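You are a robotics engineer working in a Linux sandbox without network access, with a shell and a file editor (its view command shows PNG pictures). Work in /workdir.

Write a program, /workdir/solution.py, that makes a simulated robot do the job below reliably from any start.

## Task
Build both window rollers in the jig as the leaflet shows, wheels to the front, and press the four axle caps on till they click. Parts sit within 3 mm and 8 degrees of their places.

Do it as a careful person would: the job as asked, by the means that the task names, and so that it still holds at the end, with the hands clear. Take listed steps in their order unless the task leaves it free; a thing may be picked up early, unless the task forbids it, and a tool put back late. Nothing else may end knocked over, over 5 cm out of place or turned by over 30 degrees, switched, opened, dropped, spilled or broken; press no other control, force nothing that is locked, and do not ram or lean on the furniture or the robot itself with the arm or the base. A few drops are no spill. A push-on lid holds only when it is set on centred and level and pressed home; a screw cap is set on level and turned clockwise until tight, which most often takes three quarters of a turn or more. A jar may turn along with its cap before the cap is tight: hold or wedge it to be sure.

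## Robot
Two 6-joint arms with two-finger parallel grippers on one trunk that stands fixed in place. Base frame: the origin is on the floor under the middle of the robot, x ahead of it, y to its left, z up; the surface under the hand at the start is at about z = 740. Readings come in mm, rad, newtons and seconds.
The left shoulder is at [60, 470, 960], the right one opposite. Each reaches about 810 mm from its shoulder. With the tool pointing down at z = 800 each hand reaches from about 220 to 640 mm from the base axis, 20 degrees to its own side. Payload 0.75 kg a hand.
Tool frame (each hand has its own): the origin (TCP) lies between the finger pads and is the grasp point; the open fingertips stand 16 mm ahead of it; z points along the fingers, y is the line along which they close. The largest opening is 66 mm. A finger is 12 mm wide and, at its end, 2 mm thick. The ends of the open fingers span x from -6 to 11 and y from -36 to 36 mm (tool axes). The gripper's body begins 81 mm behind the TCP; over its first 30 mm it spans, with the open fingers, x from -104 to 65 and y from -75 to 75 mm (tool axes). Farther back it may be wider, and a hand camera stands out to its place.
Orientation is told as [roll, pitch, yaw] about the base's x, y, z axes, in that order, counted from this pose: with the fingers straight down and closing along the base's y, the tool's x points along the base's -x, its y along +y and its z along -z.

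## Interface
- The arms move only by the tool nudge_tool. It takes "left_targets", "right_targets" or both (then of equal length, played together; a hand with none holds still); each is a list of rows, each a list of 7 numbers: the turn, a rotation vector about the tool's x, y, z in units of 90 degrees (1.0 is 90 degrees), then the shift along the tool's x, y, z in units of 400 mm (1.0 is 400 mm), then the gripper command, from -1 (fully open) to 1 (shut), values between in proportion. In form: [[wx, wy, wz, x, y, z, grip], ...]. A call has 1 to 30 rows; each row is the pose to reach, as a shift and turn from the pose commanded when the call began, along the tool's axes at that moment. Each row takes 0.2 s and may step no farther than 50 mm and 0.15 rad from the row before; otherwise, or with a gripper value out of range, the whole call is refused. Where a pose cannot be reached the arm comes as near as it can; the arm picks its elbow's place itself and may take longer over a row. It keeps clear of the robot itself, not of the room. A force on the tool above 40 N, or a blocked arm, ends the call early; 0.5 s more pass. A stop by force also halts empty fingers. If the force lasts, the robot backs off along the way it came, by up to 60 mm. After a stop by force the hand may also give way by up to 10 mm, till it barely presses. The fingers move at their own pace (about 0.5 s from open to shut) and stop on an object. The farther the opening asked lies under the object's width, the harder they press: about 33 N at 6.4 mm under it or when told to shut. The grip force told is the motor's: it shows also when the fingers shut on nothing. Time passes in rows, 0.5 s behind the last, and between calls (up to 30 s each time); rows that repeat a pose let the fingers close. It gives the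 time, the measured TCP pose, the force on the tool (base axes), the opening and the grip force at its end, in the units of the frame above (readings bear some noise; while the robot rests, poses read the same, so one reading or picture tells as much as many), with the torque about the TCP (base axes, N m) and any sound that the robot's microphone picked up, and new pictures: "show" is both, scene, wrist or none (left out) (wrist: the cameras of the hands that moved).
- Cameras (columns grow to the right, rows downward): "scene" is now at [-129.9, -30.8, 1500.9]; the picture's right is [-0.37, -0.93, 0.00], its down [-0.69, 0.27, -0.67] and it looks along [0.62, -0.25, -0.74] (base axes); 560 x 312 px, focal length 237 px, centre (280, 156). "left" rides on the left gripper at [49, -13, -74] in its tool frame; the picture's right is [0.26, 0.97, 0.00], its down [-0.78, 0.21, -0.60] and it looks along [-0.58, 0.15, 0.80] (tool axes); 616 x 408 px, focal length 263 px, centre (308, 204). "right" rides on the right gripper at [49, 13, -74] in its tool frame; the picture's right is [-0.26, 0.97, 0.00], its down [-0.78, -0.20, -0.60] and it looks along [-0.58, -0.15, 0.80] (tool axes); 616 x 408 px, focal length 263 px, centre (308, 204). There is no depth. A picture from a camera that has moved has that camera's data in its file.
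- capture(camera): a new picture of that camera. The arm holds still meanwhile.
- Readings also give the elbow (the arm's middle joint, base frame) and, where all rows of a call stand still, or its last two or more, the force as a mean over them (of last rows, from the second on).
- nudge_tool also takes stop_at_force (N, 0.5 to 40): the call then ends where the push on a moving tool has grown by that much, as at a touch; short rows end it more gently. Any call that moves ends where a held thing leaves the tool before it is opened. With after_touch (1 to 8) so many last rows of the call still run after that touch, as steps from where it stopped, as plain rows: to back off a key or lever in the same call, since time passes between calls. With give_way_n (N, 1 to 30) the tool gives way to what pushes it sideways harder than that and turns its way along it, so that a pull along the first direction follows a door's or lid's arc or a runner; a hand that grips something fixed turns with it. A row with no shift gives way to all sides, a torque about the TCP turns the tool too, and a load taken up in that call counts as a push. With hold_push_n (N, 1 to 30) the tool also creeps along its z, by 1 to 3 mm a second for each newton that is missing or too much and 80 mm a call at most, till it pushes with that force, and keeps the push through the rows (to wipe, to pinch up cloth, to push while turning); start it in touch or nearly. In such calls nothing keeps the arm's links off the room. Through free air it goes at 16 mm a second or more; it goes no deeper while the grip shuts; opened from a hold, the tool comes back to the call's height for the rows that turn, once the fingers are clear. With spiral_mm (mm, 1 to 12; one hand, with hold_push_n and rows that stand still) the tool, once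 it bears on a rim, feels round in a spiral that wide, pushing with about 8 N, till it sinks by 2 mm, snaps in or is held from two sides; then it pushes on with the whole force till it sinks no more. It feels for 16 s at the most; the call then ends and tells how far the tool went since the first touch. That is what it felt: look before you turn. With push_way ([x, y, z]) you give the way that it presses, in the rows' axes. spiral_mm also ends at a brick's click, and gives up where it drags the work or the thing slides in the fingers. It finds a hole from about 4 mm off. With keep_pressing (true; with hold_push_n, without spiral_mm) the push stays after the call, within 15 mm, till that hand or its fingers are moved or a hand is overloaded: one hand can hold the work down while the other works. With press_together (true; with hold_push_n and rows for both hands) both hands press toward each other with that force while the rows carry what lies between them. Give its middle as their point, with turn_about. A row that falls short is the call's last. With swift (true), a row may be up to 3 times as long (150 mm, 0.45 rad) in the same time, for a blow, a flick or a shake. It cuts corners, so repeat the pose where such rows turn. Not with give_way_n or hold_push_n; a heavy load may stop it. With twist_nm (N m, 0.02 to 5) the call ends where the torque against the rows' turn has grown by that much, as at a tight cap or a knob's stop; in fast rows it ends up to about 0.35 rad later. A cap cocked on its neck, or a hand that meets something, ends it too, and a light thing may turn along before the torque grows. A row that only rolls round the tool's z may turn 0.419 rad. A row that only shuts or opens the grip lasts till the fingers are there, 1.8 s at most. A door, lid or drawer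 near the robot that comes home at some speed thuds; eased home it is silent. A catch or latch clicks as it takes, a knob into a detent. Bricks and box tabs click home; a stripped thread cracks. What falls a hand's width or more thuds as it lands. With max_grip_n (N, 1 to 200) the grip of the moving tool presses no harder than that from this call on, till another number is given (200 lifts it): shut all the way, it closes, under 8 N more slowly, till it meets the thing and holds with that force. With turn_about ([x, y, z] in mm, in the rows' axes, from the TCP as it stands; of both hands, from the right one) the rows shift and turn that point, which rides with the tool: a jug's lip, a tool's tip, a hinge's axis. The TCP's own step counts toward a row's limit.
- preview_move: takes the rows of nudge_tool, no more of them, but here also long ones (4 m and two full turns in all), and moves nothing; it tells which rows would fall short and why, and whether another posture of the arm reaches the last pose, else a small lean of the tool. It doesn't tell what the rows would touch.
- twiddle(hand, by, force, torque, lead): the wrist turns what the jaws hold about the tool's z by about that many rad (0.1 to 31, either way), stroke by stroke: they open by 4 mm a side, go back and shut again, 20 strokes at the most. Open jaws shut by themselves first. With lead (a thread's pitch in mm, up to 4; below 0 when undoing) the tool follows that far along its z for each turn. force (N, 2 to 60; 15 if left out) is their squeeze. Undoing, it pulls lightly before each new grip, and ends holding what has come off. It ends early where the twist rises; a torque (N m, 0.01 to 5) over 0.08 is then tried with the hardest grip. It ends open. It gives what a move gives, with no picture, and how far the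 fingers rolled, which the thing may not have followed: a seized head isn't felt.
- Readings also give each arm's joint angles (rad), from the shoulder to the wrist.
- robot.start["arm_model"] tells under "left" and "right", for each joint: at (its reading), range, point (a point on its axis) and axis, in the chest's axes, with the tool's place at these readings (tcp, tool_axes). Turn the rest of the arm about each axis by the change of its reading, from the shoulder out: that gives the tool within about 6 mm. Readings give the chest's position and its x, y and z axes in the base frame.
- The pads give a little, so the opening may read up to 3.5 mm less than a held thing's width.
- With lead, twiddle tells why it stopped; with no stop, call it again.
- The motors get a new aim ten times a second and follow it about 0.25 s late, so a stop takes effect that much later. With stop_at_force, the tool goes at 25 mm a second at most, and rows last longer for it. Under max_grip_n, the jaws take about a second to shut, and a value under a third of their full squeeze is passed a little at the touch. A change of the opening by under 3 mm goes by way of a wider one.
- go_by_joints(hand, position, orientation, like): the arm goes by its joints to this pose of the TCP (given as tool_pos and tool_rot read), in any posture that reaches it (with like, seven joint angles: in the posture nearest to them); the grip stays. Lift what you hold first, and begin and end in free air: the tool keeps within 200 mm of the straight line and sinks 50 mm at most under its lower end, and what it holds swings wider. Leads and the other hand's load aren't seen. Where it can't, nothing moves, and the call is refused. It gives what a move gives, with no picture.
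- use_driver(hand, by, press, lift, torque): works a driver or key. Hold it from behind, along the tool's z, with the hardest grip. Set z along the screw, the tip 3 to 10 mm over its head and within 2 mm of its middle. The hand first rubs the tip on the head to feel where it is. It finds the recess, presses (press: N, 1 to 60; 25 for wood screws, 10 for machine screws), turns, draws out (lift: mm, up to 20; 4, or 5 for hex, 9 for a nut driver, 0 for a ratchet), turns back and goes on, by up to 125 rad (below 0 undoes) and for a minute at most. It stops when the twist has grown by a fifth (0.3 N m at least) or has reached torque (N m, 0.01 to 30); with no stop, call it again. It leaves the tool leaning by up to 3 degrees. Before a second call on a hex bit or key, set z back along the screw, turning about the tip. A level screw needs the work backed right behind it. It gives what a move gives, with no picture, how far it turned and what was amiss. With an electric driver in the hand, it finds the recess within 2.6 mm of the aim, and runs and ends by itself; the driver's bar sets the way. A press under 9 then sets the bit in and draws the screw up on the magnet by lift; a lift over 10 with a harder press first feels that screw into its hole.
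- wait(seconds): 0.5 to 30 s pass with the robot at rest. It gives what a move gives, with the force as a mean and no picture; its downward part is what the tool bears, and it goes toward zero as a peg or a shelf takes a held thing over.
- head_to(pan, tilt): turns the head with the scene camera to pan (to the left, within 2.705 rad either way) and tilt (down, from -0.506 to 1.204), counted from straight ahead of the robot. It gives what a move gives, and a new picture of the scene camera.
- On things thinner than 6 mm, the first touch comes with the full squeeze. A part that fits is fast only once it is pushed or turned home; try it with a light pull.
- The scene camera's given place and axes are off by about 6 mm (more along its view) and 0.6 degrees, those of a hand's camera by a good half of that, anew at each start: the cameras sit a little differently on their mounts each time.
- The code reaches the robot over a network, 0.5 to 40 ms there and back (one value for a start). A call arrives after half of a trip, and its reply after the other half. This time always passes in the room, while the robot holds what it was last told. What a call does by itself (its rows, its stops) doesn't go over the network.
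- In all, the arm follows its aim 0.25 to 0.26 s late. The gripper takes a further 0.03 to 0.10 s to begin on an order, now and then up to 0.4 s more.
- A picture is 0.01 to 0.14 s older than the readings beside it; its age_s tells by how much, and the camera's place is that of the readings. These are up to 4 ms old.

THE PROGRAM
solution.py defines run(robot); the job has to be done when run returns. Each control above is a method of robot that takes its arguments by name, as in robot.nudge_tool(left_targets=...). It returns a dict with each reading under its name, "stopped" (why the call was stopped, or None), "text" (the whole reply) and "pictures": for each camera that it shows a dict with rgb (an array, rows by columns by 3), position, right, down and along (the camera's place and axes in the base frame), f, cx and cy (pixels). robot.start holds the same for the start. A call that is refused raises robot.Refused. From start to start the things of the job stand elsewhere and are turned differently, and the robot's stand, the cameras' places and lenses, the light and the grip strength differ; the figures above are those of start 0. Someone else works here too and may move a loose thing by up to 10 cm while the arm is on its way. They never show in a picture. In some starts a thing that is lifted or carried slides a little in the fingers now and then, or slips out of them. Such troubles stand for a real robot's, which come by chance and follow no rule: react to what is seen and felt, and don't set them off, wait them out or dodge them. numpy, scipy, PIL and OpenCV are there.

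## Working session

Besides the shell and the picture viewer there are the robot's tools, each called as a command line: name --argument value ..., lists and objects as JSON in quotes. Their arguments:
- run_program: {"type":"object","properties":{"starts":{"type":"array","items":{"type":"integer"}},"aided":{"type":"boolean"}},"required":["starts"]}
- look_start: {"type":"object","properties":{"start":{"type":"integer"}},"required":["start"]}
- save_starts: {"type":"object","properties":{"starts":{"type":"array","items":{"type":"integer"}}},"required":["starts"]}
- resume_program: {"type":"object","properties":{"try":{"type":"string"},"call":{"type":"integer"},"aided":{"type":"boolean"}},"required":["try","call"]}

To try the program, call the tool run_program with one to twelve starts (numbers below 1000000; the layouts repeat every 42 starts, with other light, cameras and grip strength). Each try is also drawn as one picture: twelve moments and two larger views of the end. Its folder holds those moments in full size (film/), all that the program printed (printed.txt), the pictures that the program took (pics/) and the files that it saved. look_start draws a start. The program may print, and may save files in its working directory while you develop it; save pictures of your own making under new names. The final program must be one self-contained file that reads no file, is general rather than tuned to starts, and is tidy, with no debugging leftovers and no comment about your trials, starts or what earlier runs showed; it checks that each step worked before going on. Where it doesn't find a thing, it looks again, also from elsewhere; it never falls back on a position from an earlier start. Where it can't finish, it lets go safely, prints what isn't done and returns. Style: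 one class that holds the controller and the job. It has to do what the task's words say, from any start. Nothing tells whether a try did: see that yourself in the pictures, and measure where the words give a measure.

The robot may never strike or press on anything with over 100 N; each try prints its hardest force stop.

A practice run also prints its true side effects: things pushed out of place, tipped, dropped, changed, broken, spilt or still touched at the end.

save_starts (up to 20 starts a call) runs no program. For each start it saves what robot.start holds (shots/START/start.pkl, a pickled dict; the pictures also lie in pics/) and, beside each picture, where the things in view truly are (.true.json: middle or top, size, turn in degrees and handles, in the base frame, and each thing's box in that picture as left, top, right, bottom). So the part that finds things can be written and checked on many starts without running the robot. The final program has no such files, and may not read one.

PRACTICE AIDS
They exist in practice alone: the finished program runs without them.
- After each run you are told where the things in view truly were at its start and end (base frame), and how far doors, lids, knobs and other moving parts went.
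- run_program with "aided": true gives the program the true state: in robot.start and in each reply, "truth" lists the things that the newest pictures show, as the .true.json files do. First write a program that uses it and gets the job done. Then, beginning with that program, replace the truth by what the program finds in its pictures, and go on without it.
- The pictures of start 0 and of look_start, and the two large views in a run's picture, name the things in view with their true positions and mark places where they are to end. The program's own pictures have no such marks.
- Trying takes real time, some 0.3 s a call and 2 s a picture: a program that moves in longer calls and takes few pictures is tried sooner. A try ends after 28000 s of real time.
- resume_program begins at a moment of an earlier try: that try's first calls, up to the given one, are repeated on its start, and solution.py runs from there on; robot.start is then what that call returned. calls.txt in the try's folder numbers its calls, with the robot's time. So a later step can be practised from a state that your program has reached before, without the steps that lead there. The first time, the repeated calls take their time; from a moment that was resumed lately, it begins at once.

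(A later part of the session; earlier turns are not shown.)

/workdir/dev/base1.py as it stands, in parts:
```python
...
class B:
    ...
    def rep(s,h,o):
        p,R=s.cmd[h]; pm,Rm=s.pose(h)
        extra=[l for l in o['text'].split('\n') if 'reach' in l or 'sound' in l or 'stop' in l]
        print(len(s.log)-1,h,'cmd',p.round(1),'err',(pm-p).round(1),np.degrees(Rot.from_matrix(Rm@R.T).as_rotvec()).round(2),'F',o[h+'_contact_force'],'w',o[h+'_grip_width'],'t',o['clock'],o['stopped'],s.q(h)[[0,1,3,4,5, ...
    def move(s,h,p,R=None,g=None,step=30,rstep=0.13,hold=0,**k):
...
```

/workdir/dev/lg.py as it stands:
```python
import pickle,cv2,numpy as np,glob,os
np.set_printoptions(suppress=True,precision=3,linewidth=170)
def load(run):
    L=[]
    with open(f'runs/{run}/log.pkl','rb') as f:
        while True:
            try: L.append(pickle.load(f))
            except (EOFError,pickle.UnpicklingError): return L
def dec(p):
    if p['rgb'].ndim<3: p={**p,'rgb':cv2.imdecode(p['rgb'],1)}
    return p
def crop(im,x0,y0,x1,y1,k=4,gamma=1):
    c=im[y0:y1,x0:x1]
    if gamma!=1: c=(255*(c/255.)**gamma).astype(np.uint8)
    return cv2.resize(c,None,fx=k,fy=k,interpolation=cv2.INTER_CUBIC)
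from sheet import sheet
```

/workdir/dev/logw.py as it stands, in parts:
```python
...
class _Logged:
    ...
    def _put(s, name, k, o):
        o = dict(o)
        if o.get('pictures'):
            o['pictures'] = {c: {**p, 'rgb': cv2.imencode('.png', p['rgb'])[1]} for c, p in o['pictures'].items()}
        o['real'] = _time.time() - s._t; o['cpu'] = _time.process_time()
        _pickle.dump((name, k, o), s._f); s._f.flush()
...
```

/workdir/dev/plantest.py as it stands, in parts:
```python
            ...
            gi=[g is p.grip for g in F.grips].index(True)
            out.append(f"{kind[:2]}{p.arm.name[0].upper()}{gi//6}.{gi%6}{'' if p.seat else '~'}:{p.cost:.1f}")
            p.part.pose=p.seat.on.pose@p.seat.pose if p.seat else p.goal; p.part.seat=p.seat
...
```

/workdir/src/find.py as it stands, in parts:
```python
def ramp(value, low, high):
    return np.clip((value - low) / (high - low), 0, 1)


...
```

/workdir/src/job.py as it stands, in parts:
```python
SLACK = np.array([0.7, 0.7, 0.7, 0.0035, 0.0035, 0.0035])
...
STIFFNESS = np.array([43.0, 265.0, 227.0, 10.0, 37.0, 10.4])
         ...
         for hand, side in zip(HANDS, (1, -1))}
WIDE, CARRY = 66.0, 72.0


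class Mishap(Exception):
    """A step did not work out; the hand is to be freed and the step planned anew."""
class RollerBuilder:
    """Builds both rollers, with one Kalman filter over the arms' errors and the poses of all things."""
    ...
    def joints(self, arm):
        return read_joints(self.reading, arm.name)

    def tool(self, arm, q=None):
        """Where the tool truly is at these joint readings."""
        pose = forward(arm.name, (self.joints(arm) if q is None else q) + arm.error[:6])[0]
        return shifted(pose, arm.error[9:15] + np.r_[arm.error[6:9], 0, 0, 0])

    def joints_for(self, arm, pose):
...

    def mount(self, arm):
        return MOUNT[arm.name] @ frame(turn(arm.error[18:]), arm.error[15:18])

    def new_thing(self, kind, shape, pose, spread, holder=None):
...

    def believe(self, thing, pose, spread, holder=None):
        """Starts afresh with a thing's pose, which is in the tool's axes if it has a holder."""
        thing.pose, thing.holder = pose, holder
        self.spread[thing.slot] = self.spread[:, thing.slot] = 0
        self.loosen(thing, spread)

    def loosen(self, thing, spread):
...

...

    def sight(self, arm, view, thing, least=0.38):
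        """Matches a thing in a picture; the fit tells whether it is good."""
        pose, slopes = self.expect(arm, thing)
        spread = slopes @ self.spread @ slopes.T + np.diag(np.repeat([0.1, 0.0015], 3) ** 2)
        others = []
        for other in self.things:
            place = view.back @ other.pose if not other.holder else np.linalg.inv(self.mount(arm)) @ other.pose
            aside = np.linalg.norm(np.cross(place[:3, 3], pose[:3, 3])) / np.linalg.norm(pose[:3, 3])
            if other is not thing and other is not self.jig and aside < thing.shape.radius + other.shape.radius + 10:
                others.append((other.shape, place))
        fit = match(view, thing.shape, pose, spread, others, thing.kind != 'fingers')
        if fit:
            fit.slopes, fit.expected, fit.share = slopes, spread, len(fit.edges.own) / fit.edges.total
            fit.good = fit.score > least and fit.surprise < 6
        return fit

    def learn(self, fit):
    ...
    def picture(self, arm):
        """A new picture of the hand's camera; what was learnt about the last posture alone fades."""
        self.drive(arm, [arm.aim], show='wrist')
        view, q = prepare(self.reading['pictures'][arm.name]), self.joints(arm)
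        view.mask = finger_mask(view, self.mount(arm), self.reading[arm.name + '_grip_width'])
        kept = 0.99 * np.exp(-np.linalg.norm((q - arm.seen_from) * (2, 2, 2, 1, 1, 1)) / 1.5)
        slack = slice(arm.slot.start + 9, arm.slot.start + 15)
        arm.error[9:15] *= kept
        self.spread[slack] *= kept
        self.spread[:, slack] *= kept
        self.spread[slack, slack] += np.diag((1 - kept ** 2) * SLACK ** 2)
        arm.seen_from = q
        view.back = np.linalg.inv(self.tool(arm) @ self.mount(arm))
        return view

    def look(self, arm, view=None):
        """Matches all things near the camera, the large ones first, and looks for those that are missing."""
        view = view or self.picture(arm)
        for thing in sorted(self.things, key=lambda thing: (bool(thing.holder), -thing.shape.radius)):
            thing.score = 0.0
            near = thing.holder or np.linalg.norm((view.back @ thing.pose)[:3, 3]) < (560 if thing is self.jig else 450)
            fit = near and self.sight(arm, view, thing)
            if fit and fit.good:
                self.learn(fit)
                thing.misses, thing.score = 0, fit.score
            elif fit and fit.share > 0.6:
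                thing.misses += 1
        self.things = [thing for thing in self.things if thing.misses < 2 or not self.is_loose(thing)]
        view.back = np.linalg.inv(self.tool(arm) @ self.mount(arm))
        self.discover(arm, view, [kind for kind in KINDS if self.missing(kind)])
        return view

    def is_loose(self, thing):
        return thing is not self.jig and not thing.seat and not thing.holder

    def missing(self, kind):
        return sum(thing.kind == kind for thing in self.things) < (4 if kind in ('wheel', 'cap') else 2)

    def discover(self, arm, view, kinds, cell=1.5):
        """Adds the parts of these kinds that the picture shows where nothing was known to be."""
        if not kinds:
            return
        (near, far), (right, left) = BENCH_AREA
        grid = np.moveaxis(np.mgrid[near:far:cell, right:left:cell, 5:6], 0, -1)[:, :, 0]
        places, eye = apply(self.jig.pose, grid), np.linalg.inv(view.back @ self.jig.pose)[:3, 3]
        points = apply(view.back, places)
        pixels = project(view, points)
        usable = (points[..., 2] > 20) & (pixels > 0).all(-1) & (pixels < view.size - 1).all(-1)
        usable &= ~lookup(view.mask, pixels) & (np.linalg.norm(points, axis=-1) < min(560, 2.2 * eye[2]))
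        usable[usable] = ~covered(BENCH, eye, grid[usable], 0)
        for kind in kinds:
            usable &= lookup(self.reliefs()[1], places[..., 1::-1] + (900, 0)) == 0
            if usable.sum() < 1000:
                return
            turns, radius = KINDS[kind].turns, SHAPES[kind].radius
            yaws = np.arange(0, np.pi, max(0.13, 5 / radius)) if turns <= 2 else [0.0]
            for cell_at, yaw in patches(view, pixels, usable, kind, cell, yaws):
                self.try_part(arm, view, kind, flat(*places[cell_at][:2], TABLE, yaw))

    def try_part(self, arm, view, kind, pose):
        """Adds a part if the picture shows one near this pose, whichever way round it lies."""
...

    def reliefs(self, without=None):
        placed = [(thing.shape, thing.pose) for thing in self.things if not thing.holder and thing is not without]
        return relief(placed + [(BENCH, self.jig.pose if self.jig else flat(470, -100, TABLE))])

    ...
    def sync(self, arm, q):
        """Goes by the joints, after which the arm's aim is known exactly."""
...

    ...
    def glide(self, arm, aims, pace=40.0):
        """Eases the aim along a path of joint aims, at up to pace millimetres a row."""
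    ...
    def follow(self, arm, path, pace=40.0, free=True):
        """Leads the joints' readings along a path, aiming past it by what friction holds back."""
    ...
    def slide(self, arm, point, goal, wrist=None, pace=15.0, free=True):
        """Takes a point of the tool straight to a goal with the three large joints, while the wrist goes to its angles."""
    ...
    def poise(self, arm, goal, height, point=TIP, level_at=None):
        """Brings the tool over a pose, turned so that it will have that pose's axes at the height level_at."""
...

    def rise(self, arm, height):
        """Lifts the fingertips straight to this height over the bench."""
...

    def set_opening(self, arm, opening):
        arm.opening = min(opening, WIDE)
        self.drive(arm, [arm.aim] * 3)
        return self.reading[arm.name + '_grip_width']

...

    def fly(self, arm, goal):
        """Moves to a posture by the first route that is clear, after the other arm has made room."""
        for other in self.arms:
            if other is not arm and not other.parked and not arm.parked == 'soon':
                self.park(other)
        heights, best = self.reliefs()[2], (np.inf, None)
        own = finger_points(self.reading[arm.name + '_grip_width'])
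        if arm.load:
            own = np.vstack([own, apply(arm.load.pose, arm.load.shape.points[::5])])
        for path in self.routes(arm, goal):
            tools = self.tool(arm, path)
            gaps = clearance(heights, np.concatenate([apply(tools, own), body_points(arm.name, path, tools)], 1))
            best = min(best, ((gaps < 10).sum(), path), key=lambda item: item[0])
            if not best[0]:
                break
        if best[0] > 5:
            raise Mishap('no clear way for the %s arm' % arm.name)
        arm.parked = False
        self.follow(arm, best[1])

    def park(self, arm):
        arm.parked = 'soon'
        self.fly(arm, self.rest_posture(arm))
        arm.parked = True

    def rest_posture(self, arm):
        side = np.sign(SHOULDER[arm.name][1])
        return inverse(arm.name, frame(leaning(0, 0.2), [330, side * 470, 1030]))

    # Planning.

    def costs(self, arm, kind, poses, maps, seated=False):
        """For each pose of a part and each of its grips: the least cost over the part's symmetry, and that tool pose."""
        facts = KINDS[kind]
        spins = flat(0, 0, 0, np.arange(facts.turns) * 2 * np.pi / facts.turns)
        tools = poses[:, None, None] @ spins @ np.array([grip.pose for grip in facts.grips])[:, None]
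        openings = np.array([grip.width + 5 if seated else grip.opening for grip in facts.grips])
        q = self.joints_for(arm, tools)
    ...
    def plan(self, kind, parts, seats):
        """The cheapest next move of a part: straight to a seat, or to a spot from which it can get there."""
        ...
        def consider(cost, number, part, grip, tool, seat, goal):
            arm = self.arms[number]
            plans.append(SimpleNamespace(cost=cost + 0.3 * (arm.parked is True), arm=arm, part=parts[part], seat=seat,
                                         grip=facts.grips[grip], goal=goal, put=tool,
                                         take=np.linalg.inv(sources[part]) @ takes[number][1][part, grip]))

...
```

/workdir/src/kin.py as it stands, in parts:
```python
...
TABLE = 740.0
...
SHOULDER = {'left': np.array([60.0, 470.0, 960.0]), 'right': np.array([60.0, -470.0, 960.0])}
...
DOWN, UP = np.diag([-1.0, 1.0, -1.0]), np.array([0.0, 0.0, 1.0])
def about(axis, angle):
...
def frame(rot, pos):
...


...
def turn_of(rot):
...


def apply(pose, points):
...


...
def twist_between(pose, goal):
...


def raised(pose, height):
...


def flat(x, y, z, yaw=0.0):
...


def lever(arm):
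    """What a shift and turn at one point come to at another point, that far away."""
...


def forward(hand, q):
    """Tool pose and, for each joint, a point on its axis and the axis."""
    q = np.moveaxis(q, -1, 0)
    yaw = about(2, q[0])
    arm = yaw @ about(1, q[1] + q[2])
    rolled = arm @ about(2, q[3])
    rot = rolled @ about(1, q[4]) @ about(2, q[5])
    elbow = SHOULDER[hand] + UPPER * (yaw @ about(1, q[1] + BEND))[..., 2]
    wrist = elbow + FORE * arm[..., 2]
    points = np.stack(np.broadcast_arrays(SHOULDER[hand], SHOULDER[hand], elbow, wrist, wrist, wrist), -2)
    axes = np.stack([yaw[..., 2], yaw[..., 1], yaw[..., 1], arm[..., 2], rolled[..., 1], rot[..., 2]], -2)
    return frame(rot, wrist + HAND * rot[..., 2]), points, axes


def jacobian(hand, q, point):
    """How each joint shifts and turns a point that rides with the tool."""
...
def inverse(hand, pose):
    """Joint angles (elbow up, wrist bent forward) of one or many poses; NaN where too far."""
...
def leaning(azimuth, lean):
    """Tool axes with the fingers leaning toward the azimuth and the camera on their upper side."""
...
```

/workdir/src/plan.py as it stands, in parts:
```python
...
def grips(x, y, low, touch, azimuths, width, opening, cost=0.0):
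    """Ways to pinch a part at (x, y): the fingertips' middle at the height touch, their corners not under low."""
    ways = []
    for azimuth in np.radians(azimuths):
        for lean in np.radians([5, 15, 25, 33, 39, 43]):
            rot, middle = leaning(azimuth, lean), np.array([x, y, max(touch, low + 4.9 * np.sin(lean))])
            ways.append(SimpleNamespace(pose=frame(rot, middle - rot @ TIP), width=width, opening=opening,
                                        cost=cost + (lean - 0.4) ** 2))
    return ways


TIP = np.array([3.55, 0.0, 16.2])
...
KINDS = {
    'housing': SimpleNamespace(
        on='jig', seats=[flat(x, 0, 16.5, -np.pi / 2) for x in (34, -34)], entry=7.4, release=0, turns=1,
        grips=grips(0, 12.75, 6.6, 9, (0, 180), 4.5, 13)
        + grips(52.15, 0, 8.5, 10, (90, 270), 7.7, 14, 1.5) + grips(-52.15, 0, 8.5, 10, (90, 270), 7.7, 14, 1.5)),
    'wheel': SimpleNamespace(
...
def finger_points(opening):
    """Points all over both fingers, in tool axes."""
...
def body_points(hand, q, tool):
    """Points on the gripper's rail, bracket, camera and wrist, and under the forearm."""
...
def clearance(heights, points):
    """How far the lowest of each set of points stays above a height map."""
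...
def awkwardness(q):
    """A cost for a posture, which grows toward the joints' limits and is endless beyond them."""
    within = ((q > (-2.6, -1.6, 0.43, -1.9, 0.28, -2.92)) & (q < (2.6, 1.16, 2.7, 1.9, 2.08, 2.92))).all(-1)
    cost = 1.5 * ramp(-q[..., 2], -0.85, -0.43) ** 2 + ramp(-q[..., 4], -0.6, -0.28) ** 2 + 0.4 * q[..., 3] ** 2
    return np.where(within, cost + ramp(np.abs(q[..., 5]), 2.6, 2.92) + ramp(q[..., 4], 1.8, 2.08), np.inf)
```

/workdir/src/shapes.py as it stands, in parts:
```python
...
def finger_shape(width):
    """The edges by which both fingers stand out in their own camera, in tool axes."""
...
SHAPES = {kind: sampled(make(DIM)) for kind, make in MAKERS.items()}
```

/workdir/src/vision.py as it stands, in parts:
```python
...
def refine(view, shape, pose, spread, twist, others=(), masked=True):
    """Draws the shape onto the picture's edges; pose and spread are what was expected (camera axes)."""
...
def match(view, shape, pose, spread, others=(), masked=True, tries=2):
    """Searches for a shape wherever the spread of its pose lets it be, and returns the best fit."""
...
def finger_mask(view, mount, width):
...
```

```bash
cd /workdir; python3 - <<'E'
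s=open('src/plan.py').read()
s=s.replace("[5, 15, 25, 33, 39, 43]","[5, 15, 25, 33, 39, 43, 46]").replace("2.6, 1.16, 2.7","2.6, 1.2, 2.7")
s=s.replace("cost = 1.5 * ramp(-q[..., 2], -0.85, -0.43) ** 2","cost = 1.5 * ramp(q[..., 1], 1.05, 1.2) ** 2")
s=s.replace("cost=cost + (lean - 0.4) ** 2","cost=cost + (lean - 0.4) ** 2 + 0.5 * ramp(lean, 0.68, 0.8)")
open('src/plan.py','w').write(s)
E
sed -i 's|{gi//6}.{gi%6}|{gi//7}.{gi%7}|' dev/plantest.py
(timeout 550 python3 -W ignore dev/plantest.py $(seq 0 20) > /tmp/p1 &  timeout 550 python3 -W ignore dev/plantest.py $(seq 21 41) > /tmp/p2; wait); cat /tmp/p1 /tmp/p2 | python3 -c "
import sys,re
for l in sys.stdin:
    w=l.split(); print(*w[:5],'hops',l.count('~'),*[x for x in w[5:] if ':' not in x or float(x.split(':')[1])>(4.5 if '~' in x else 1.8)])
"
```

```text
0 (585, -54) 15 3s hops 4 hoR2.1:2.1 hoL2.2~:6.4 hoR2.3:2.6
1 (485, 46) 15 5s hops 2 FAIL spacer[array([188., 263.])]
2 (585, -4) 15 7s hops 12 hoL4.3:3.1 hoL2.2~:7.9 hoR2.5:4.2 spL1.1~:21.8 spL1.1~:21.5 spL1.1~:21.5 spL1.1~:21.5 spL1.1~:21.5 spL1.1~:21.5 spL1.1~:21.5 spL1.1~:21.5 spL1.1~:21.5 plL4.4:2.0 plR9.6:6.0
3 (485, 46) 14 2s hops 1 hoL4.1:2.1 hoL2.1:2.2
4 (485, -54) 14 1s hops 1 hoL1.1~:5.2 hoR2.2:2.4
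5 (535, -4) 15 2s hops 1 hoL4.2:3.3 spR1.5:2.2 plR9.3:3.2
6 (485, -54) 15 1s hops 1 hoL0.2:2.0
7 (535, -54) 15 1s hops 1 hoR2.2:2.1
8 (485, -54) 15 1s hops 1 spL2.3:2.5
9 (535, -104) 15 2s hops 2 hoR2.1:2.4
10 (485, 46) 15 2s hops 1 hoL4.1:2.1
11 (485, -4) 15 1s hops 0 hoL4.1:2.2
12 (585, 46) 14 5s hops 4 hoL0.3:1.9 hoL4.0~:5.3 hoL4.3:2.2 spL1.5:2.3 plL4.4:2.1 caR0.5:2.2
13 (585, -104) 15 3s hops 4 hoR4.2:2.2 hoL2.1~:6.6 hoR2.1:2.8
14 (485, -104) 15 1s hops 1
15 (535, 46) 15 4s hops 4 hoL4.1:2.4
16 (585, -4) 15 8s hops 9 hoL4.2:2.1 hoL4.6:4.5 spL1.2~:21.8 spL1.2~:21.5 spL1.2~:21.5 spL1.2~:21.5 spL1.2~:21.5 spL1.2~:21.5 spL1.2~:21.5 spL1.2~:21.5 spL1.2~:21.5 plR9.6:4.1
17 (485, -54) 15 1s hops 1
18 (535, -54) 14 2s hops 2 hoL2.2~:5.9 hoR2.1:2.3
19 (485, -4) 14 1s hops 1 hoR2.1:2.4
20 (535, -4) 15 3s hops 3 hoL4.3:2.2 spR1.5:2.2
21 (535, -4) 15 3s hops 2 hoL4.3:2.3 spR1.5:2.2 plR5.3:2.8
22 (485, -4) 15 1s hops 0 hoL4.1:2.1 hoL4.2:2.3
23 (485, 46) 15 1s hops 1
24 (485, 46) 15 2s hops 1
25 (535, -54) 15 2s hops 2 hoL4.3:2.4 hoR2.1:2.3
26 (535, -104) 15 11s hops 13 FAIL housing[array([ 73., 276.])] spL2.2:2.1 plR0.2~:21.5 plR0.2~:21.5 plR0.2~:21.5 plR0.2~:21.5 plR0.2~:21.5 plR0.2~:21.5 plR0.2~:21.5 plR0.2~:21.5 plR0.2~:21.5
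27 (585, -54) 15 3s hops 4 hoR2.3:2.6
28 (585, -54) 14 11s hops 19 FAIL housing[array([ 98., 291.])] whL0.1~:21.8 whL0.1~:21.5 whL0.1~:21.5 whL0.1~:21.5 whL0.1~:21.5 whL0.1~:21.5 whL0.1~:21.5 plR1.1~:21.6 plR1.1~:21.5 plR1.1~:21.5 plR1.1~:21.5 plR1.1~:21.5 plR1.1~:21.5 plR1.1~:21.5 plR1.1~:21.5 plR1.1~:21.5 caL0.1:2.1
29 (535, -54) 15 2s hops 3 hoR2.1:2.4
30 (485, 46) 15 2s hops 1 hoL0.0:2.1 hoL2.4:3.0
31 (485, -54) 15 2s hops 1 hoL4.4:2.8 spL1.4:2.0
32 (585, -4) 14 14s hops 12 hoR2.2:2.2 hoR0.2~:5.4 hoR2.5:3.7 spL0.1~:21.9 spL0.1~:21.5 spL0.1~:21.5 spL0.1~:21.5 spL0.1~:21.5 spL0.1~:21.5 spL0.1~:21.5 spL0.1~:21.5 spL0.1~:21.5 plR2.4:2.7 plR4.1~:6.5 plR9.6:3.8
33 (535, 96) 15 6s hops 3 hoL4.1:2.1
34 (535, 96) 14 3s hops 2 hoL2.1:2.1 hoL3.1~:6.8 hoL4.1:2.0
35 (535, 46) 14 3s hops 3 hoL4.1:2.2
36 (485, 46) 15 3s hops 1
37 (585, -54) 15 4s hops 5 hoL0.0~:4.6 hoR1.3:1.9 hoL4.2~:7.6 hoR2.3:2.9
38 (485, -104) 15 2s hops 2 hoL2.3~:5.6
39 (535, 46) 15 2s hops 1 hoL4.1:2.1
40 (485, 46) 15 3s hops 1 hoL4.1:2.1
41 (535, 46) 15 3s hops 3 hoL4.2:2.1
```

```bash
cd /workdir; python3 - <<'E'
s=open('src/job.py').read()
s=s.replace('''    def believe(self, thing, pose, spread, holder=None):
        """Starts afresh with a thing's pose, which is in the tool's axes if it has a holder."""
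        thing.pose, thing.holder = pose, holder
        self.spread[thing.slot] = self.spread[:, thing.slot] = 0
        self.loosen(thing, spread)
''','''    def believe(self, thing, pose, spread, holder=None, on=None):
        """Starts afresh with a thing's pose: in the tool's axes if it has a holder, tied to the thing it is on."""
        thing.pose, thing.holder = pose, holder
        tie = lever(pose[:3, 3] - on.pose[:3, 3]) if on else np.zeros((6, 6))
        self.spread[thing.slot] = tie @ self.spread[(on or thing).slot]
        self.spread[:, thing.slot] = self.spread[:, (on or thing).slot] @ tie.T
        self.loosen(thing, spread)
''')
s=s.replace('''    def sight(self, arm, view, thing, least=0.38):''','''    def sight(self, arm, view, thing, search=True):''')
s=s.replace('''        fit = match(view, thing.shape, pose, spread, others, thing.kind != 'fingers')
''','''        if search:
            fit = match(view, thing.shape, pose, spread, others, thing.kind != 'fingers')
        else:
            fit = refine(view, thing.shape, pose, spread, np.zeros(6), others)
''')
s=s.replace("fit.score > least and","fit.score > 0.38 and")
s=s.replace('''        self.things = [thing for thing in self.things if thing.misses < 2 or not self.is_loose(thing)]
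        view.back = np.linalg.inv(self.tool(arm) @ self.mount(arm))
        self.discover(arm, view, [kind for kind in KINDS if self.missing(kind)])
        return view
''','''        self.things = [thing for thing in self.things if thing.misses < 2 or not self.is_loose(thing)]
        view.back = np.linalg.inv(self.tool(arm) @ self.mount(arm))
        self.discover(arm, view, [kind for kind in KINDS if self.missing(kind)])
        for thing in sorted(filter(self.is_loose, self.things), key=lambda thing: (thing.shape.radius, thing.score)):
            if any(other is not thing and not other.holder and overlaps(other, thing) for other in self.things):
                self.forget(thing)
        return view

    def forget(self, thing):
        self.things = [other for other in self.things if other is not thing]
''')
a=s.index("                self.try_part(arm, view, kind, flat("); b=s.index("    def reliefs")
s=s[:a]+'''                fit = best_way_round(view, kind, flat(*places[cell_at][:2], TABLE, yaw), 3.0)
                if fit and fit.score > 0.53 and len(fit.edges.own) > 0.65 * fit.edges.total:
                    self.add(arm, view, kind, fit)

    def add(self, arm, view, kind, fit):
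        """Takes a thing that was found standing on the bench into the filter."""
        pose, eye = np.linalg.inv(view.back) @ fit.pose, np.linalg.inv(view.back)[:3, 3]
        place = eye + (pose[:3, 3] - eye) * (TABLE - eye[2]) / (pose[2, 3] - eye[2])
        turning = 0.001 if kind in ('wheel', 'cap') else 0.1
        thing = self.new_thing(kind, SHAPES[kind], flat(*place, yaw_of(pose)), [30, 30, 0.1, 0.001, 0.001, turning])
        self.things.append(thing)
        fit = self.sight(arm, view, thing, search=False)
        if fit and fit.good:
            self.learn(fit)
            thing.score = fit.score
            view.back = np.linalg.inv(self.tool(arm) @ self.mount(arm))
        else:
            self.loosen(thing, 0 * SLACK)
            self.forget(thing)

'''+s[b:]
s=s.replace("            self.loosen(thing, 0 * SLACK)\n","")
s+='''
    # Finding the jig and the parts.

    def look_at(self, arm, point, distance):
        """Takes a picture of a point from about that far beyond the fingers, in the handiest posture."""
        rots = leaning(*np.mgrid[0:2 * np.pi:np.pi / 12, 0.1:0.75:0.1].reshape(2, -1))
        tools = frame(rots, point - distance * rots[..., 2])
        q = self.joints_for(arm, tools)
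        cost = awkwardness(q) + 0.3 * np.abs(q - self.joints(arm)).sum(1) + 4 * (1 + rots[:, 2, 2])
        q, tools, cost = (each[np.isfinite(cost)] for each in (q, tools, cost))
        points = np.concatenate([apply(tools, finger_points(WIDE)), body_points(arm.name, q, tools)], 1)
        cost[clearance(self.reliefs()[2], points) < 25] = np.inf
        if not np.isfinite(cost).any():
            return None
        arm.opening = WIDE
        self.fly(arm, q[cost.argmin()])
        return self.picture(arm)

    def calibrate(self, arm, view):
        """Finds the camera's place on the hand from how it sees the open fingers."""
        fingers = self.new_thing('fingers', finger_shape(WIDE), np.eye(4), [0.2, 0.2, 0.3, 0.002, 0.002, 0.002], arm)
        fit = self.sight(arm, view, fingers)
        if fit and fit.good:
            self.learn(fit)
            view.mask = finger_mask(view, self.mount(arm), WIDE)
            view.back = np.linalg.inv(self.tool(arm) @ self.mount(arm))

    def find_jig(self, arm, view):
        fits = []
        for x, y in np.mgrid[450:650:70, -140:150:70].reshape(2, -1).T:
            axes = np.kron(np.eye(2), view.back[:3, :3])
            spread = axes @ np.diag([18, 18, 10, 0.05, 0.05, 0.06]) ** 2 @ axes.T
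            fits.append(match(view, SHAPES['jig'], view.back @ flat(x, y, TABLE), spread))
        fit = max((fit for fit in fits if fit and len(fit.edges.own) > 0.5 * fit.edges.total),
                  key=lambda fit: fit.score, default=None)
        if fit and fit.score > 0.45:
            found = np.linalg.inv(view.back) @ fit.pose
            jig = self.new_thing('jig', SHAPES['jig'], flat(*found[:2, 3], TABLE, yaw_of(found)), [8, 8, 0.1, 0.001, 0.001, 0.05])
            fit = self.sight(arm, view, jig)
            if fit and fit.good:
                self.jig, self.things = jig, [jig]
                self.learn(fit)

    def survey(self):
        """Finds the jig, brings both cameras into agreement with it, and finds the parts."""
        for arm in self.arms:
            self.sync(arm, self.joints(arm))
        for arm, x, y in [(arm, x, y) for x, y in ((560, 20), (510, -70), (510, 70)) for arm in self.arms]:
            view = not self.jig and self.look_at(arm, np.array([x, y, TABLE]), 290)
            if view:
                self.calibrate(arm, view)
                self.find_jig(arm, view)
        if not self.jig:
            raise Mishap('the jig was not found')
        for arm, spots in zip(self.arms, OUTLOOKS):
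            for x, y in spots:
                view = self.look_at(arm, self.jig.pose[:3, 3] + (x, y, 0), 220)
                if view:
                    self.calibrate(arm, view)
                    self.look(arm, view)

    def search(self, kind, near):
        """Looks over the bench, first around a place, until no part of a kind is missing."""
        spots = sorted((self.jig.pose[:3, 3] + (x, y, 0) for side in OUTLOOKS for x, y in side),
                       key=lambda spot: np.linalg.norm(spot - near))
        for spot, distance in [(near * (1, 1, 0) + TABLE * UP, 200)] + [(spot, far) for far in (150, 230) for spot in spots]:
            if not self.missing(kind):
                return
            for arm in sorted(self.arms, key=lambda arm: np.linalg.norm(spot - SHOULDER[arm.name]) + 150 * arm.parked):
                view = self.look_at(arm, spot, distance)
                if view:
                    self.look(arm, view)
                    break

    # Taking a part and putting it down.

    def miss(self, arm, goal, height, point):
        return apply(goal, point[None])[0] + height * UP - apply(self.tool(arm), point[None])[0]

    def home(self, arm, goal, height, point, tolerance):
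        """Steps with the large joints until a point of the tool stands at that height over its goal."""
        for _ in range(6):
            miss = self.miss(arm, goal, height, point)
            if np.hypot(*miss[:2]) < tolerance and abs(miss[2]) < 1.2:
                return
            self.slide(arm, point, apply(goal, point[None])[0] + height * UP)

    def confirm(self, arm, part):
        """Looks at a loose part before it is taken, and makes sure which way round it lies."""
        view = self.look(arm)
        fit = best_way_round(view, part.kind, part.pose, 1.0)
        if not part.score or not fit or abs(yaw_of(np.linalg.inv(view.back @ part.pose) @ fit.pose)) > 1:
            self.forget(part)
            self.discover(arm, view, [part.kind])
            raise Mishap('a %s is not where it was seen' % part.kind)

    def pick(self, plan):
        arm, part, grip = plan.arm, plan.part, plan.grip
        arm.opening = WIDE
        self.fly(arm, self.joints_for(arm, raised(part.pose @ plan.take, CARRY)))
        self.confirm(arm, part)
        self.poise(arm, part.pose @ plan.take, 32)
        self.confirm(arm, part)
        self.set_opening(arm, grip.opening)
        goal = part.pose @ plan.take
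        self.poise(arm, goal, 15, level_at=0)
        self.home(arm, goal, 13, TIP, 0.7)
        self.slide(arm, TIP, apply(goal, TIP[None])[0], pace=8, free=False)
        if self.miss(arm, goal, 0, TIP)[2] < -0.7:
            self.slide(arm, TIP, apply(goal, TIP[None])[0], pace=8, free=False)
        if np.abs(self.miss(arm, goal, 0, TIP)).max() > 2.5:
            raise Mishap('the fingers did not get down to the %s' % part.kind)
        width = self.set_opening(arm, 0)
        if not max(grip.width - 4.5, 0.4) < width < grip.width + 2:
            self.set_opening(arm, grip.opening)
            raise Mishap('the %s is not in the fingers' % part.kind)
        held = np.linalg.inv(self.tool(arm)) @ part.pose
        held[1, 3] -= apply(held @ plan.take, TIP[None])[0, 1]
        self.believe(part, held, [0.8, 0.4, 0.6, 0.02, 0.03, 0.03], arm)
        arm.load, arm.width = part, width
        self.rise(arm, 40)
        self.look_holding(arm)

    def look_holding(self, arm):
        """Looks at the load and what lies under it; a load that has slid in the fingers is sought anew."""
        load = arm.load
        self.loosen(load, [0.3, 0.1, 0.3, 0.005, 0.01, 0.005])
        view = self.look(arm)
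        if self.reading[arm.name + '_grip_width'] < arm.width - min(2, arm.width / 2):
            raise Mishap('the %s slipped out' % load.kind)
        if not load.score:
            self.loosen(load, [2.5, 0.5, 2.5, 0.05, 0.15, 0.05])
            self.look(arm, view)
        if not load.score:
            raise Mishap('the %s cannot be seen in the fingers' % load.kind)

    def goal_of(self, plan):
        """The tool's pose with its load at the target, as both are believed to be now."""
        target, held = plan.seat.on.pose @ plan.seat.pose if plan.seat else plan.goal, plan.part.pose
        step = 2 * np.pi / KINDS[plan.part.kind].turns
        spin = step * np.round(yaw_of(np.linalg.inv(target) @ plan.put @ held) / step)
        return target @ flat(0, 0, 0, spin) @ np.linalg.inv(held)

    def align(self, plan, entry):
        """Brings the load to just over its entry, by sight."""
        arm, part = plan.arm, plan.part
        for attempt in range(4):
            self.poise(arm, self.goal_of(plan), entry + 11, part.pose[:3, 3], entry)
            self.look_holding(arm)
            wrist = self.joints_for(arm, raised(self.goal_of(plan), entry))[3:]
            if np.abs(wrist - self.joints(arm)[3:]).max() < max(0.5 / part.shape.radius, 0.01):
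                break
        self.home(arm, self.goal_of(plan), entry + 6, part.pose[:3, 3], 0.8)
        self.look_holding(arm)
        self.home(arm, self.goal_of(plan), entry + 2.5, part.pose[:3, 3], 0.3)

    def lower(self, plan, height):
        """Lowers the load toward a height over its target, and tells at which height it has come to rest."""
        goal, point = self.goal_of(plan), plan.part.pose[:3, 3]
        self.slide(plan.arm, point, apply(goal, point[None])[0] + height * UP, pace=4, free=False)
        return -self.miss(plan.arm, goal, 0, point)[2]

    def press(self, arm, point, forces):
        """Presses straight down with a point of the tool, harder and harder until something clicks."""
        q, rest, self.heard = self.joints(arm), arm.aim, ''
        give = -jacobian(arm.name, q + arm.error[:6], apply(self.tool(arm), point[None])[0])[2] / 1000 / STIFFNESS
        for force in forces:
            self.glide(arm, [rest + force * give], 6)
            if 'click' in self.heard:
                break
        self.glide(arm, [rest], 15)
        return 'click' in self.heard

    def release(self, plan):
        arm, part = plan.arm, plan.part
        self.set_opening(arm, plan.grip.width + 5)
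        arm.load = None
        if plan.seat:
            self.believe(part, self.tool(arm) @ part.pose, np.zeros(6))
            self.believe(part, self.seated_pose(part, plan.seat), [0.7, 0.7, 2.5, 0.04, 0.04, 0.02], on=plan.seat.on)
        else:
            pose = self.tool(arm) @ part.pose
            self.believe(part, flat(*pose[:2, 3], TABLE, yaw_of(pose)), [1.5, 1.5, 0.1, 0.001, 0.001, 0.03])
        part.seat = plan.seat
        self.rise(arm, CARRY)
        self.set_opening(arm, WIDE)
        self.look(arm)

    def seated_pose(self, part, seat):
        step, target = 2 * np.pi / KINDS[part.kind].turns, seat.on.pose @ seat.pose
        return target @ flat(0, 0, 0, step * np.round(yaw_of(np.linalg.inv(target) @ part.pose) / step))

    def place(self, plan):
        arm, part, facts = plan.arm, plan.part, KINDS[plan.part.kind]
        self.rise(arm, CARRY)
        goal = self.goal_of(plan)
        self.fly(arm, self.joints_for(arm, raised(plan.put, TABLE + CARRY + 8 - apply(plan.put, TIP[None])[0, 2])))
        self.look_holding(arm)
        if not plan.seat:
            self.poise(arm, self.goal_of(plan), 12, part.pose[:3, 3], 0)
            self.lower(plan, -2)
            return self.release(plan)
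        for attempt in range(4):
            self.align(plan, facts.entry)
            if part.kind == 'cap':
                if self.lower(plan, facts.entry - 5) < facts.entry - 1.5 and self.press(arm, part.pose[:3, 3], range(6, 37, 6)):
                    break
            elif self.lower(plan, max(facts.entry - 6, facts.release - 2)) < facts.entry - 1.5 \\
                    and self.lower(plan, facts.release - 1.5) < facts.release + 1.2:
                break
        else:
            raise Mishap('the %s does not go in' % part.kind)
        self.release(plan)
        self.check_seat(part)

    def check_seat(self, part):
        gap = twist_between(self.seated_pose(part, part.seat), part.pose)
        if not part.score or np.abs(gap[:3]).max() > 1.6 or np.abs(gap[3:]).max() > 0.08:
            raise Mishap('the %s does not sit right' % part.kind)
        pose = flat(*part.pose[:2, 3], part.pose[2, 3] - gap[2], yaw_of(part.pose))
        self.believe(part, pose, [0.3, 0.3, 0.1, 0.001, 0.001, 0.005], on=part.seat.on)

    def free_hand(self, arm):
        """After a mishap: gets the hand up and open, and its aim known."""
        if arm.load:
            self.forget(arm.load)
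            arm.load = None
        self.set_opening(arm, self.reading[arm.name + '_grip_width'] + 6)
        self.rise(arm, CARRY)
        self.set_opening(arm, WIDE)
        self.sync(arm, self.joints(arm))

    def fill(self, kind):
        """One step of the leaflet: a part of this kind goes to each of its seats."""
        facts = KINDS[kind]
        seats = [SimpleNamespace(on=thing, pose=pose) for thing in self.things if thing.kind == facts.on for pose in facts.seats]
        near, mishaps = self.jig.pose[:3, 3], 0
        for attempt in range(5 * len(seats)):
            empty = [seat for seat in seats if not any(thing.seat is seat for thing in self.things)]
            if not empty or mishaps > 2:
                break
            self.search(kind, near)
            parts = [thing for thing in self.things if thing.kind == kind and self.is_loose(thing)]
            if not parts:
                break
            plan = self.plan(kind, parts, empty)
            near = plan.part.pose[:3, 3]
            try:
                self.pick(plan)
                self.place(plan)
            except Mishap as mishap:
                print('Trying again:', mishap)
                mishaps += 1
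                self.free_hand(plan.arm)

    def build(self):
        self.survey()
        for kind in KINDS:
            self.fill(kind)
        for arm in self.arms:
            self.park(arm)


def run(robot):
    RollerBuilder(robot).build()
'''
s=s.replace("WIDE, CARRY = 66.0, 72.0\n","""WIDE, CARRY = 66.0, 66.0
OUTLOOKS = (((0, 30), (-160, 60), (-170, 250), (-50, 210), (90, 290)), ((0, -20), (-160, -20), (-160, -180), (-10, -180)))
""")
s=s.replace("arm.parked is True","arm.parked").replace("""            if other is not arm and not other.parked and not arm.parked == 'soon':
""","""            if other is not arm and not other.parked and not parking:
""").replace("def fly(self, arm, goal):","def fly(self, arm, goal, parking=False):").replace("        arm.parked = False\n        self.follow(arm, best[1])","        arm.parked = parking\n        self.follow(arm, best[1])")
a=s.index("    def park(self, arm):"); b=s.index("    # Planning.")
s=s[:a]+'''    def park(self, arm):
        self.fly(arm, inverse(arm.name, frame(leaning(0, 0.2), SHOULDER[arm.name] + (270, 0, 70))), parking=True)

'''+s[b:]
open('src/job.py','w').write(s)
s=open('src/kin.py').read()
s=s.replace("def forward(","def yaw_of(pose):\n    return np.arctan2(pose[1, 0] - pose[0, 1], pose[0, 0] + pose[1, 1])\n\n\ndef forward(")
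open('src/kin.py','w').write(s)
s=open('src/plan.py').read()
s+='''

def overlaps(thing, other):
    """Whether the other thing's middle lies within this thing's footprint."""
    return (np.abs((np.linalg.inv(thing.pose) @ other.pose)[:2, 3]) < thing.shape.points[:, :2].max(0) - 1).all()


def best_way_round(view, kind, pose, doubt):
    """The best fit of a part that stands on the bench near this pose, whichever way round."""
    shape, turns, axes = SHAPES[kind], KINDS[kind].turns, np.kron(np.eye(2), view.back[:3, :3])
    spread = axes @ np.diag([doubt] * 3 + [0.01, 0.01, 1.3 * doubt / shape.radius if turns <= 2 else 0.001]) ** 2 @ axes.T
    fits = [match(view, shape, view.back @ pose @ flat(0, 0, 0, yaw), spread) for yaw in (0, np.pi / turns)[:1 + (turns <= 2)]]
    return max(filter(None, fits), key=lambda fit: fit.score, default=None)
'''
open('src/plan.py','w').write(s)
E
cat > dev/hooks.py <<'E'


import sys as _sys, time as _time
_T = open('trace.txt', 'w'); _D = [0]; _N = [0]; _LOG = [None]
np.set_printoptions(suppress=True, precision=2, linewidth=200)


def _say(*a):
    print('%4d' % _N[0], ' ' * _D[0] + ' '.join(map(str, a)), file=_T, flush=True)


def _wrap(name, before=None, after=None):
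    f = getattr(RollerBuilder, name, None)
    if f is None: return
    def g(s, *a, **k):
        if before: before(s, *a, **k)
        _D[0] += 1
        try: r = f(s, *a, **k)
        except Mishap as e:
            if not hasattr(e, 'said'): _say('MISHAP', name, e); e.said = 1
            raise
        finally: _D[0] -= 1
        if after: after(s, r, *a, **k)
        return r
    setattr(RollerBuilder, name, g)


def _p(pose): return np.r_[pose[:3, 3], np.degrees(yaw_of(pose))].round(1)
def _call(s, r, name, **k):
    _N[0] += 1
    for l in s.reading['text'].split('\n'):
        if not l.startswith(('left', 'right', 'clock', 'chest', 'head')) and l.strip() and 'picture' not in l[:30]: _say('TEXT', l[:160])
def _sight(s, fit, arm, view, thing, search=True):
    if fit: view.__dict__.setdefault('fits', []).append((thing.kind, bool(thing.holder), fit.good, fit.score, fit.share, fit.surprise, fit.pose, fit.twist, fit.edges.pixels.astype(np.float32)))
def _look(s, r, arm, view=None):
    fits = r.__dict__.pop('fits', [])
    _say('look', arm.name[0], *['%s%s%s%.2f/%.1f/%.0f' % (k[:2], '*' * h, '=' if g else '!', sc, sh, su) for k, h, g, sc, sh, su, *_ in fits if h or not g or k in ('jig', 'housing', 'fingers')], 'n', len(s.things))
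    if arm.load: _say(' held', arm.load.pose[:3, 3], 'tilt', np.degrees(turn_of((s.tool(arm) @ arm.load.pose)[:3, :3] @ about(2, -yaw_of(s.tool(arm) @ arm.load.pose)))[:2]), 'w', s.reading[arm.name + '_grip_width'])
    s.robot._put('look', {}, dict(n=_N[0], hand=arm.name, fits=fits, back=r.back, mount=s.mount(arm), error=arm.error, tool=s.tool(arm), width=s.reading[arm.name + '_grip_width'],
                                  things=[(t.kind, t.holder and t.holder.name, t.pose, bool(t.seat)) for t in s.things]))
def _plan(s, p, kind, *a):
    gi = [g is p.grip for g in KINDS[kind].grips].index(True)
    _say('PLAN', kind, p.arm.name, 'grip %d.%d' % divmod(gi, 7), 'cost %.1f' % p.cost, _p(p.part.pose), '->', _p(p.goal), 'seat' if p.seat else 'HOP', 'clock', s.reading['clock'], 'cpu %.0f' % _time.process_time())
def _slide0(s, arm, *a, **k): s._q0 = s.joints(arm); s._a0 = arm.aim
def _slide(s, r, arm, point, goal, wrist=None, *a, **k):
    q = s.joints(arm)
    _say('slide', 'err', (apply(s.tool(arm), point[None])[0] - goal), 'z %.1f' % (goal[2] - TABLE), 'dq', (1000 * (q - s._q0)).round().astype(int), 'da', (1000 * (arm.aim - s._a0)).round().astype(int), 'lag', (1000 * (q - arm.aim)).round().astype(int))
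_wrap('call', None, _call); _wrap('sight', None, _sight); _wrap('look', None, _look); _wrap('plan', None, _plan); _wrap('slide', _slide0, _slide)
_wrap('survey', None, lambda s, r: [_say('thing', t.kind, _p(t.pose)) for t in s.things] + [_say(a.name, np.degrees(a.error[:6]), a.error[6:9], a.error[15:18]) for a in s.arms])
_wrap('set_opening', None, lambda s, r, arm, o: _say('open', o, r))
_wrap('lower', None, lambda s, r, plan, h, *a, **k: _say('lower to %.1f got %.1f' % (h, r), s.reading[plan.arm.name + '_contact_force']))
_wrap('fly', None, lambda s, r, arm, goal, *a, **k: _say('fly', arm.name, goal, 'err', (1000 * (s.joints(arm) - goal)).round().astype(int)))
_wrap('press', lambda s, *a, **k: _say('press'), lambda s, r, *a, **k: _say('pressed', r))
_wrap('glide', None, lambda s, r, arm, aims, *a, **k: len(aims) == 1 and _say('glide', s.tool(arm)[:3, 3], s.reading[arm.name + '_contact_force'], (1000 * (s.joints(arm) - arm.aim)).round().astype(int)))
_wrap('check_seat', lambda s, part, *a, **k: _say('SEAT', part.kind, twist_between(s.seated_pose(part, part.seat), part.pose) * [1, 1, 1, 57, 57, 57], '%.2f' % part.score))
for _n in ('pick', 'place', 'align', 'search', 'free_hand', 'release', 'confirm', 'inspect', 'tamp'): _wrap(_n, lambda s, *a, _n=_n, **k: _say(_n))
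E
cat > build.sh <<'E'
#!/bin/bash
cd /workdir
if [ "$1" = final ]; then cat src/kin.py src/shapes.py src/vision.py src/find.py src/plan.py src/job.py > solution.py
else cat src/kin.py src/shapes.py src/vision.py src/find.py src/plan.py src/job.py dev/hooks.py $@ dev/logw.py > solution.py; fi
python3 -m py_compile solution.py && wc -l solution.py
E
chmod +x build.sh
cat > dev/only.py <<'E'


_LIMIT = 600
def _build(self):
    self.survey(); self.fill('housing')
RollerBuilder.build = _build
E
./build.sh dev/only.py; python3 -m pyflakes solution.py 2>&1 | head
```

```text
1308 solution.py
python3.13: No module named pyflakes
```

run_program --starts '[11]'

```text
start 11: the program crashed; ended at 8 s after 4 calls; force stops 0; side effects: none; picture: runs/011_start11/film.png
truly, at the start (base frame, mm): roller housing middle [426.0, 167.0, 753.0], turned -88.0 degrees; red spacer middle [342.0, -118.0, 745.0], turned 134.0 degrees; gold cover plate middle [513.0, -198.0, 749.0], turned -91.0 degrees; nylon wheel middle [480.0, 222.0, 745.0], turned 66.0 degrees; nylon wheel middle [366.0, 185.0, 745.0], turned 90.0 degrees; roller housing middle [360.0, 72.0, 753.0], turned 102.0 degrees; red spacer middle [300.0, -254.0, 745.0], turned -125.0 degrees; gold cover plate middle [436.0, -205.0, 749.0], turned 95.0 degrees; nylon wheel middle [377.0, 304.0, 745.0], turned 109.0 degrees; nylon wheel middle [286.0, 64.0, 745.0], turned 97.0 degrees; black axle cap middle [285.0, -50.0, 746.0], turned 85.0 degrees; black axle cap middle [281.0, -154.0, 746.0], turned 96.0 degrees; black axle cap middle [347.0, -191.0, 746.0], turned 91.0 degrees; black axle cap middle [290.0, -116.0, 746.0], turned 57.0 degrees; clear filter housing middle [440.0, 354.0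, 802.0], turned 90.0 degrees; clear filter housing middle [388.0, 439.0, 802.0], turned 90.0 degrees
truly, at the end (base frame, mm): roller housing middle [426.0, 167.0, 753.0], turned -88.0 degrees; red spacer middle [342.0, -118.0, 745.0], turned 134.0 degrees; gold cover plate middle [513.0, -198.0, 749.0], turned -91.0 degrees; nylon wheel middle [480.0, 222.0, 745.0], turned 66.0 degrees; nylon wheel middle [366.0, 185.0, 745.0], turned 90.0 degrees; roller housing middle [360.0, 72.0, 753.0], turned 102.0 degrees; red spacer middle [300.0, -254.0, 745.0], turned -125.0 degrees; gold cover plate middle [436.0, -205.0, 749.0], turned 95.0 degrees; nylon wheel middle [377.0, 304.0, 745.0], turned 109.0 degrees; nylon wheel middle [286.0, 64.0, 745.0], turned 97.0 degrees; black axle cap middle [285.0, -50.0, 746.0], turned 85.0 degrees; black axle cap middle [281.0, -154.0, 746.0], turned 96.0 degrees; black axle cap middle [347.0, -191.0, 746.0], turned 91.0 degrees; black axle cap middle [290.0, -116.0, 746.0], turned 57.0 degrees; clear filter housing middle [440.0, 354.0, 802.0], turned 90.0 degrees; clear filter housing middle [388.0, 439.0, 802.0], turned 90.0 degrees
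Traceback (most recent call last):
  File "solution.py", line 1307, in run
    _run(_Logged(robot))
    ~~~~^^^^^^^^^^^^^^^^
  File "solution.py", line 1212, in run
    RollerBuilder(robot).build()
    ~~~~~~~~~~~~~~~~~~~~~~~~~~^^
  File "solution.py", line 1273, in _build
    self.survey(); self.fill('housing')
    ~~~~~~~~~~~^^
  File "solution.py", line 1230, in g
    try: r = f(s, *a, **k)
             ~^^^^^^^^^^^^
  File "solution.py", line 996, in survey
    view = not self.jig and self.look_at(arm, np.array([x, y, TABLE]), 290)
                            ~~~~~~~~~~~~^^^^^^^^^^^^^^^^^^^^^^^^^^^^^^^^^^^
  File "solution.py", line 963, in look_at
    self.fly(arm, q[cost.argmin()])
    ~~~~~~~~^^^^^^^^^^^^^^^^^^^^^^^
  File "solution.py", line 1230, in g
    try: r = f(s, *a, **k)
             ~^^^^^^^^^^^^
  File "solution.py", line 867, in fly
    self.park(other)
    ~~~~~~~~~^^^^^^^
  File "solution.py", line 884, in park
    self.fly(arm, inverse(arm.name, frame(leaning(0, 0.2), SHOULDER[arm.name] + (270, 0, 70))), parking=True)
    ~~~~~~~~^^^^^^^^^^^^^^^^^^^^^^^^^^^^^^^^^^^^^^^^^^^^^^^^^^^^^^^^^^^^^^^^^^^^^^^^^^^^^^^^^^^^^^^^^^^^^^^^^
  File "solution.py", line 1230, in g
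    try: r = f(s, *a, **k)
             ~^^^^^^^^^^^^
  File "solution.py", line 881, in fly
    self.follow(arm, best[1])
    ~~~~~~~~~~~^^^^^^^^^^^^^^
  File "solution.py", line 805, in follow
    self.glide(arm, np.stack([path[:-1] - lags, path[1:] - lags], 1).reshape(-1, 6), pace)
    ~~~~~~~~~~^^^^^^^^^^^^^^^^^^^^^^^^^^^^^^^^^^^^^^^^^^^^^^^^^^^^^^^^^^^^^^^^^^^^^^^^^^^^
  File "solution.py", line 1230, in g
    try: r = f(s, *a, **k)
             ~^^^^^^^^^^^^
  File "solution.py", line 798, in glide
    self.drive(arm, np.stack([np.interp(marks, length, column) for column in aims.T], 1))
    ~~~~~~~~~~^^^^^^^^^^^^^^^^^^^^^^^^^^^^^^^^^^^^^^^^^^^^^^^^^^^^^^^^^^^^^^^^^^^^^^^^^^^
  File "solution.py", line 786, in drive
    raise Mishap('the %s arm was stopped: %s' % (arm.name, self.reading['stopped'] or 'out of reach'))
<run_path>.Mishap: the right arm was stopped: out of reach
```

```bash
cd /workdir; cat runs/011_start11/trace.txt; cat > /tmp/a.py <<'E'
import sys; sys.path.insert(0,'dev')
from ana import *
L=load('011_start11')
for n,k,o in L:
    if 'right_targets' in k: print(np.array(k['right_targets'])*[1.57,1.57,1.57,400,400,400,1])
    print(n,o['clock'],o['right_joint angles'],o['right_tool_pos'],[l for l in o.get('text','').split('\n') if not l.startswith(('left','right_','chest','head'))])
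E
python3 /tmp/a.py
```

```text
   4     MISHAP glide the right arm was stopped: out of reach
start 0.0 [0.923, 0.377, 0.0, 1.4, 0.0, 1.379, 0.918] [335.9, -106.0, 955.5] ['clock: 0.0']
go_by_joints 0.8 [0.923, 0.377, 0.0, 1.4, 0.0, 1.379, 0.918] [335.9, -105.9, 955.5] ['clock: 0.8']
go_by_joints 1.6 [0.923, 0.382, 0.0, 1.401, 0.0, 1.379, 0.918] [335.5, -106.1, 953.1] ['clock: 1.6']
[[  -0.026   -0.016    0.018   -1.268   -1.075  -12.704   -1.   ]
 [  -0.032   -0.019    0.115   -8.283  -13.133  -17.271   -1.   ]
 [  -0.04    -0.023    0.237  -16.334  -28.467  -22.81    -1.   ]
 [  -0.047   -0.025    0.358  -23.546  -43.94   -27.884   -1.   ]
 [  -0.055   -0.028    0.48   -29.952  -59.585  -32.704   -1.   ]
 [  -0.063   -0.03     0.602  -35.564  -75.445  -37.482   -1.   ]
 [  -0.071   -0.032    0.723  -40.352  -91.298  -41.789   -1.   ]
 [  -0.08    -0.034    0.845  -44.343 -107.278  -46.046   -1.   ]
 [  -0.089   -0.035    0.966  -47.535 -123.159  -49.831   -1.   ]
 [  -0.098   -0.036    1.088  -49.935 -139.079  -53.558   -1.   ]
 [  -0.108   -0.037    1.209  -51.573 -154.813  -56.817   -1.   ]
 [  -0.118   -0.037    1.331  -52.434 -170.501  -60.008   -1.   ]
 [  -0.129   -0.037    1.452  -52.578 -185.924  -62.734   -1.   ]
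 [  -0.14    -0.036    1.574  -51.972 -201.22   -65.384   -1.   ]
 [  -0.151   -0.035    1.695  -50.7   -216.179  -67.575   -1.   ]
 [  -0.163   -0.034    1.816  -48.757 -230.855  -69.5     -1.   ]
 [  -0.177   -0.032    1.938  -46.123 -245.291  -71.336   -1.   ]
 [  -0.19    -0.03     2.059  -42.913 -259.3    -72.725   -1.   ]
 [  -0.204   -0.027    2.18   -39.061 -273.001  -74.015   -1.   ]
 [  -0.219   -0.024    2.301  -34.699 -286.228  -74.869   -1.   ]]
nudge_tool 6.3 [0.25, -0.202, 0.0, 1.906, 0.005, 1.299, 2.548] [372.5, -389.2, 1028.3] ['clock: 6.3', "right joints allow a turn about the tool's z of: [0.349, -5.585]"]
[[ -0.009   0.004   0.122 -12.612   5.133  -2.236  -1.   ]
 [ -0.018   0.008   0.243 -25.199   9.561  -4.098  -1.   ]
 [ -0.028   0.013   0.365 -37.842  13.314  -5.911  -1.   ]
 [ -0.037   0.019   0.487 -50.387  16.396  -7.349  -1.   ]
 [ -0.045   0.025   0.608 -62.859  18.83   -8.569  -1.   ]
 [ -0.054   0.032   0.73  -75.279  20.626  -9.708  -1.   ]
 [ -0.06    0.037   0.803 -82.644  21.411 -10.222  -1.   ]
 [ -0.062   0.039   0.833 -85.719  21.669 -10.469  -1.   ]
 [ -0.062   0.04    0.839 -86.333  21.716 -10.516  -1.   ]
 [ -0.062   0.04    0.839 -86.333  21.716 -10.516  -1.   ]]
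nudge_tool 8.3 [0.019, -0.387, 0.0, 2.073, 0.007, 1.265, 3.056] [337.6, -463.6, 1029.8] ['clock: 8.3', 'right hand out of reach, approached as far as the arm can: row 7 (row 7: joint 6 at its end (1 is at the shoulder); short by 5.0 mm and 0.07 rad)', "right joints allow a turn about the tool's z of: [0.0, -6.109]"]
```

```bash
cd /workdir; python3 - <<'E'
s=open('src/job.py').read()
s=s.replace("""        self.fly(arm, inverse(arm.name, frame(leaning(0, 0.2), SHOULDER[arm.name] + (270, 0, 70))), parking=True)
""","""        rest = inverse(arm.name, frame(DOWN, SHOULDER[arm.name] + (270, 0, 70)))
        self.fly(arm, np.r_[rest[:5], np.clip(self.joints(arm)[5], -2, 2)], parking=True)
""")
open('src/job.py','w').write(s)
E
./build.sh dev/only.py
```

```text
1309 solution.py
```

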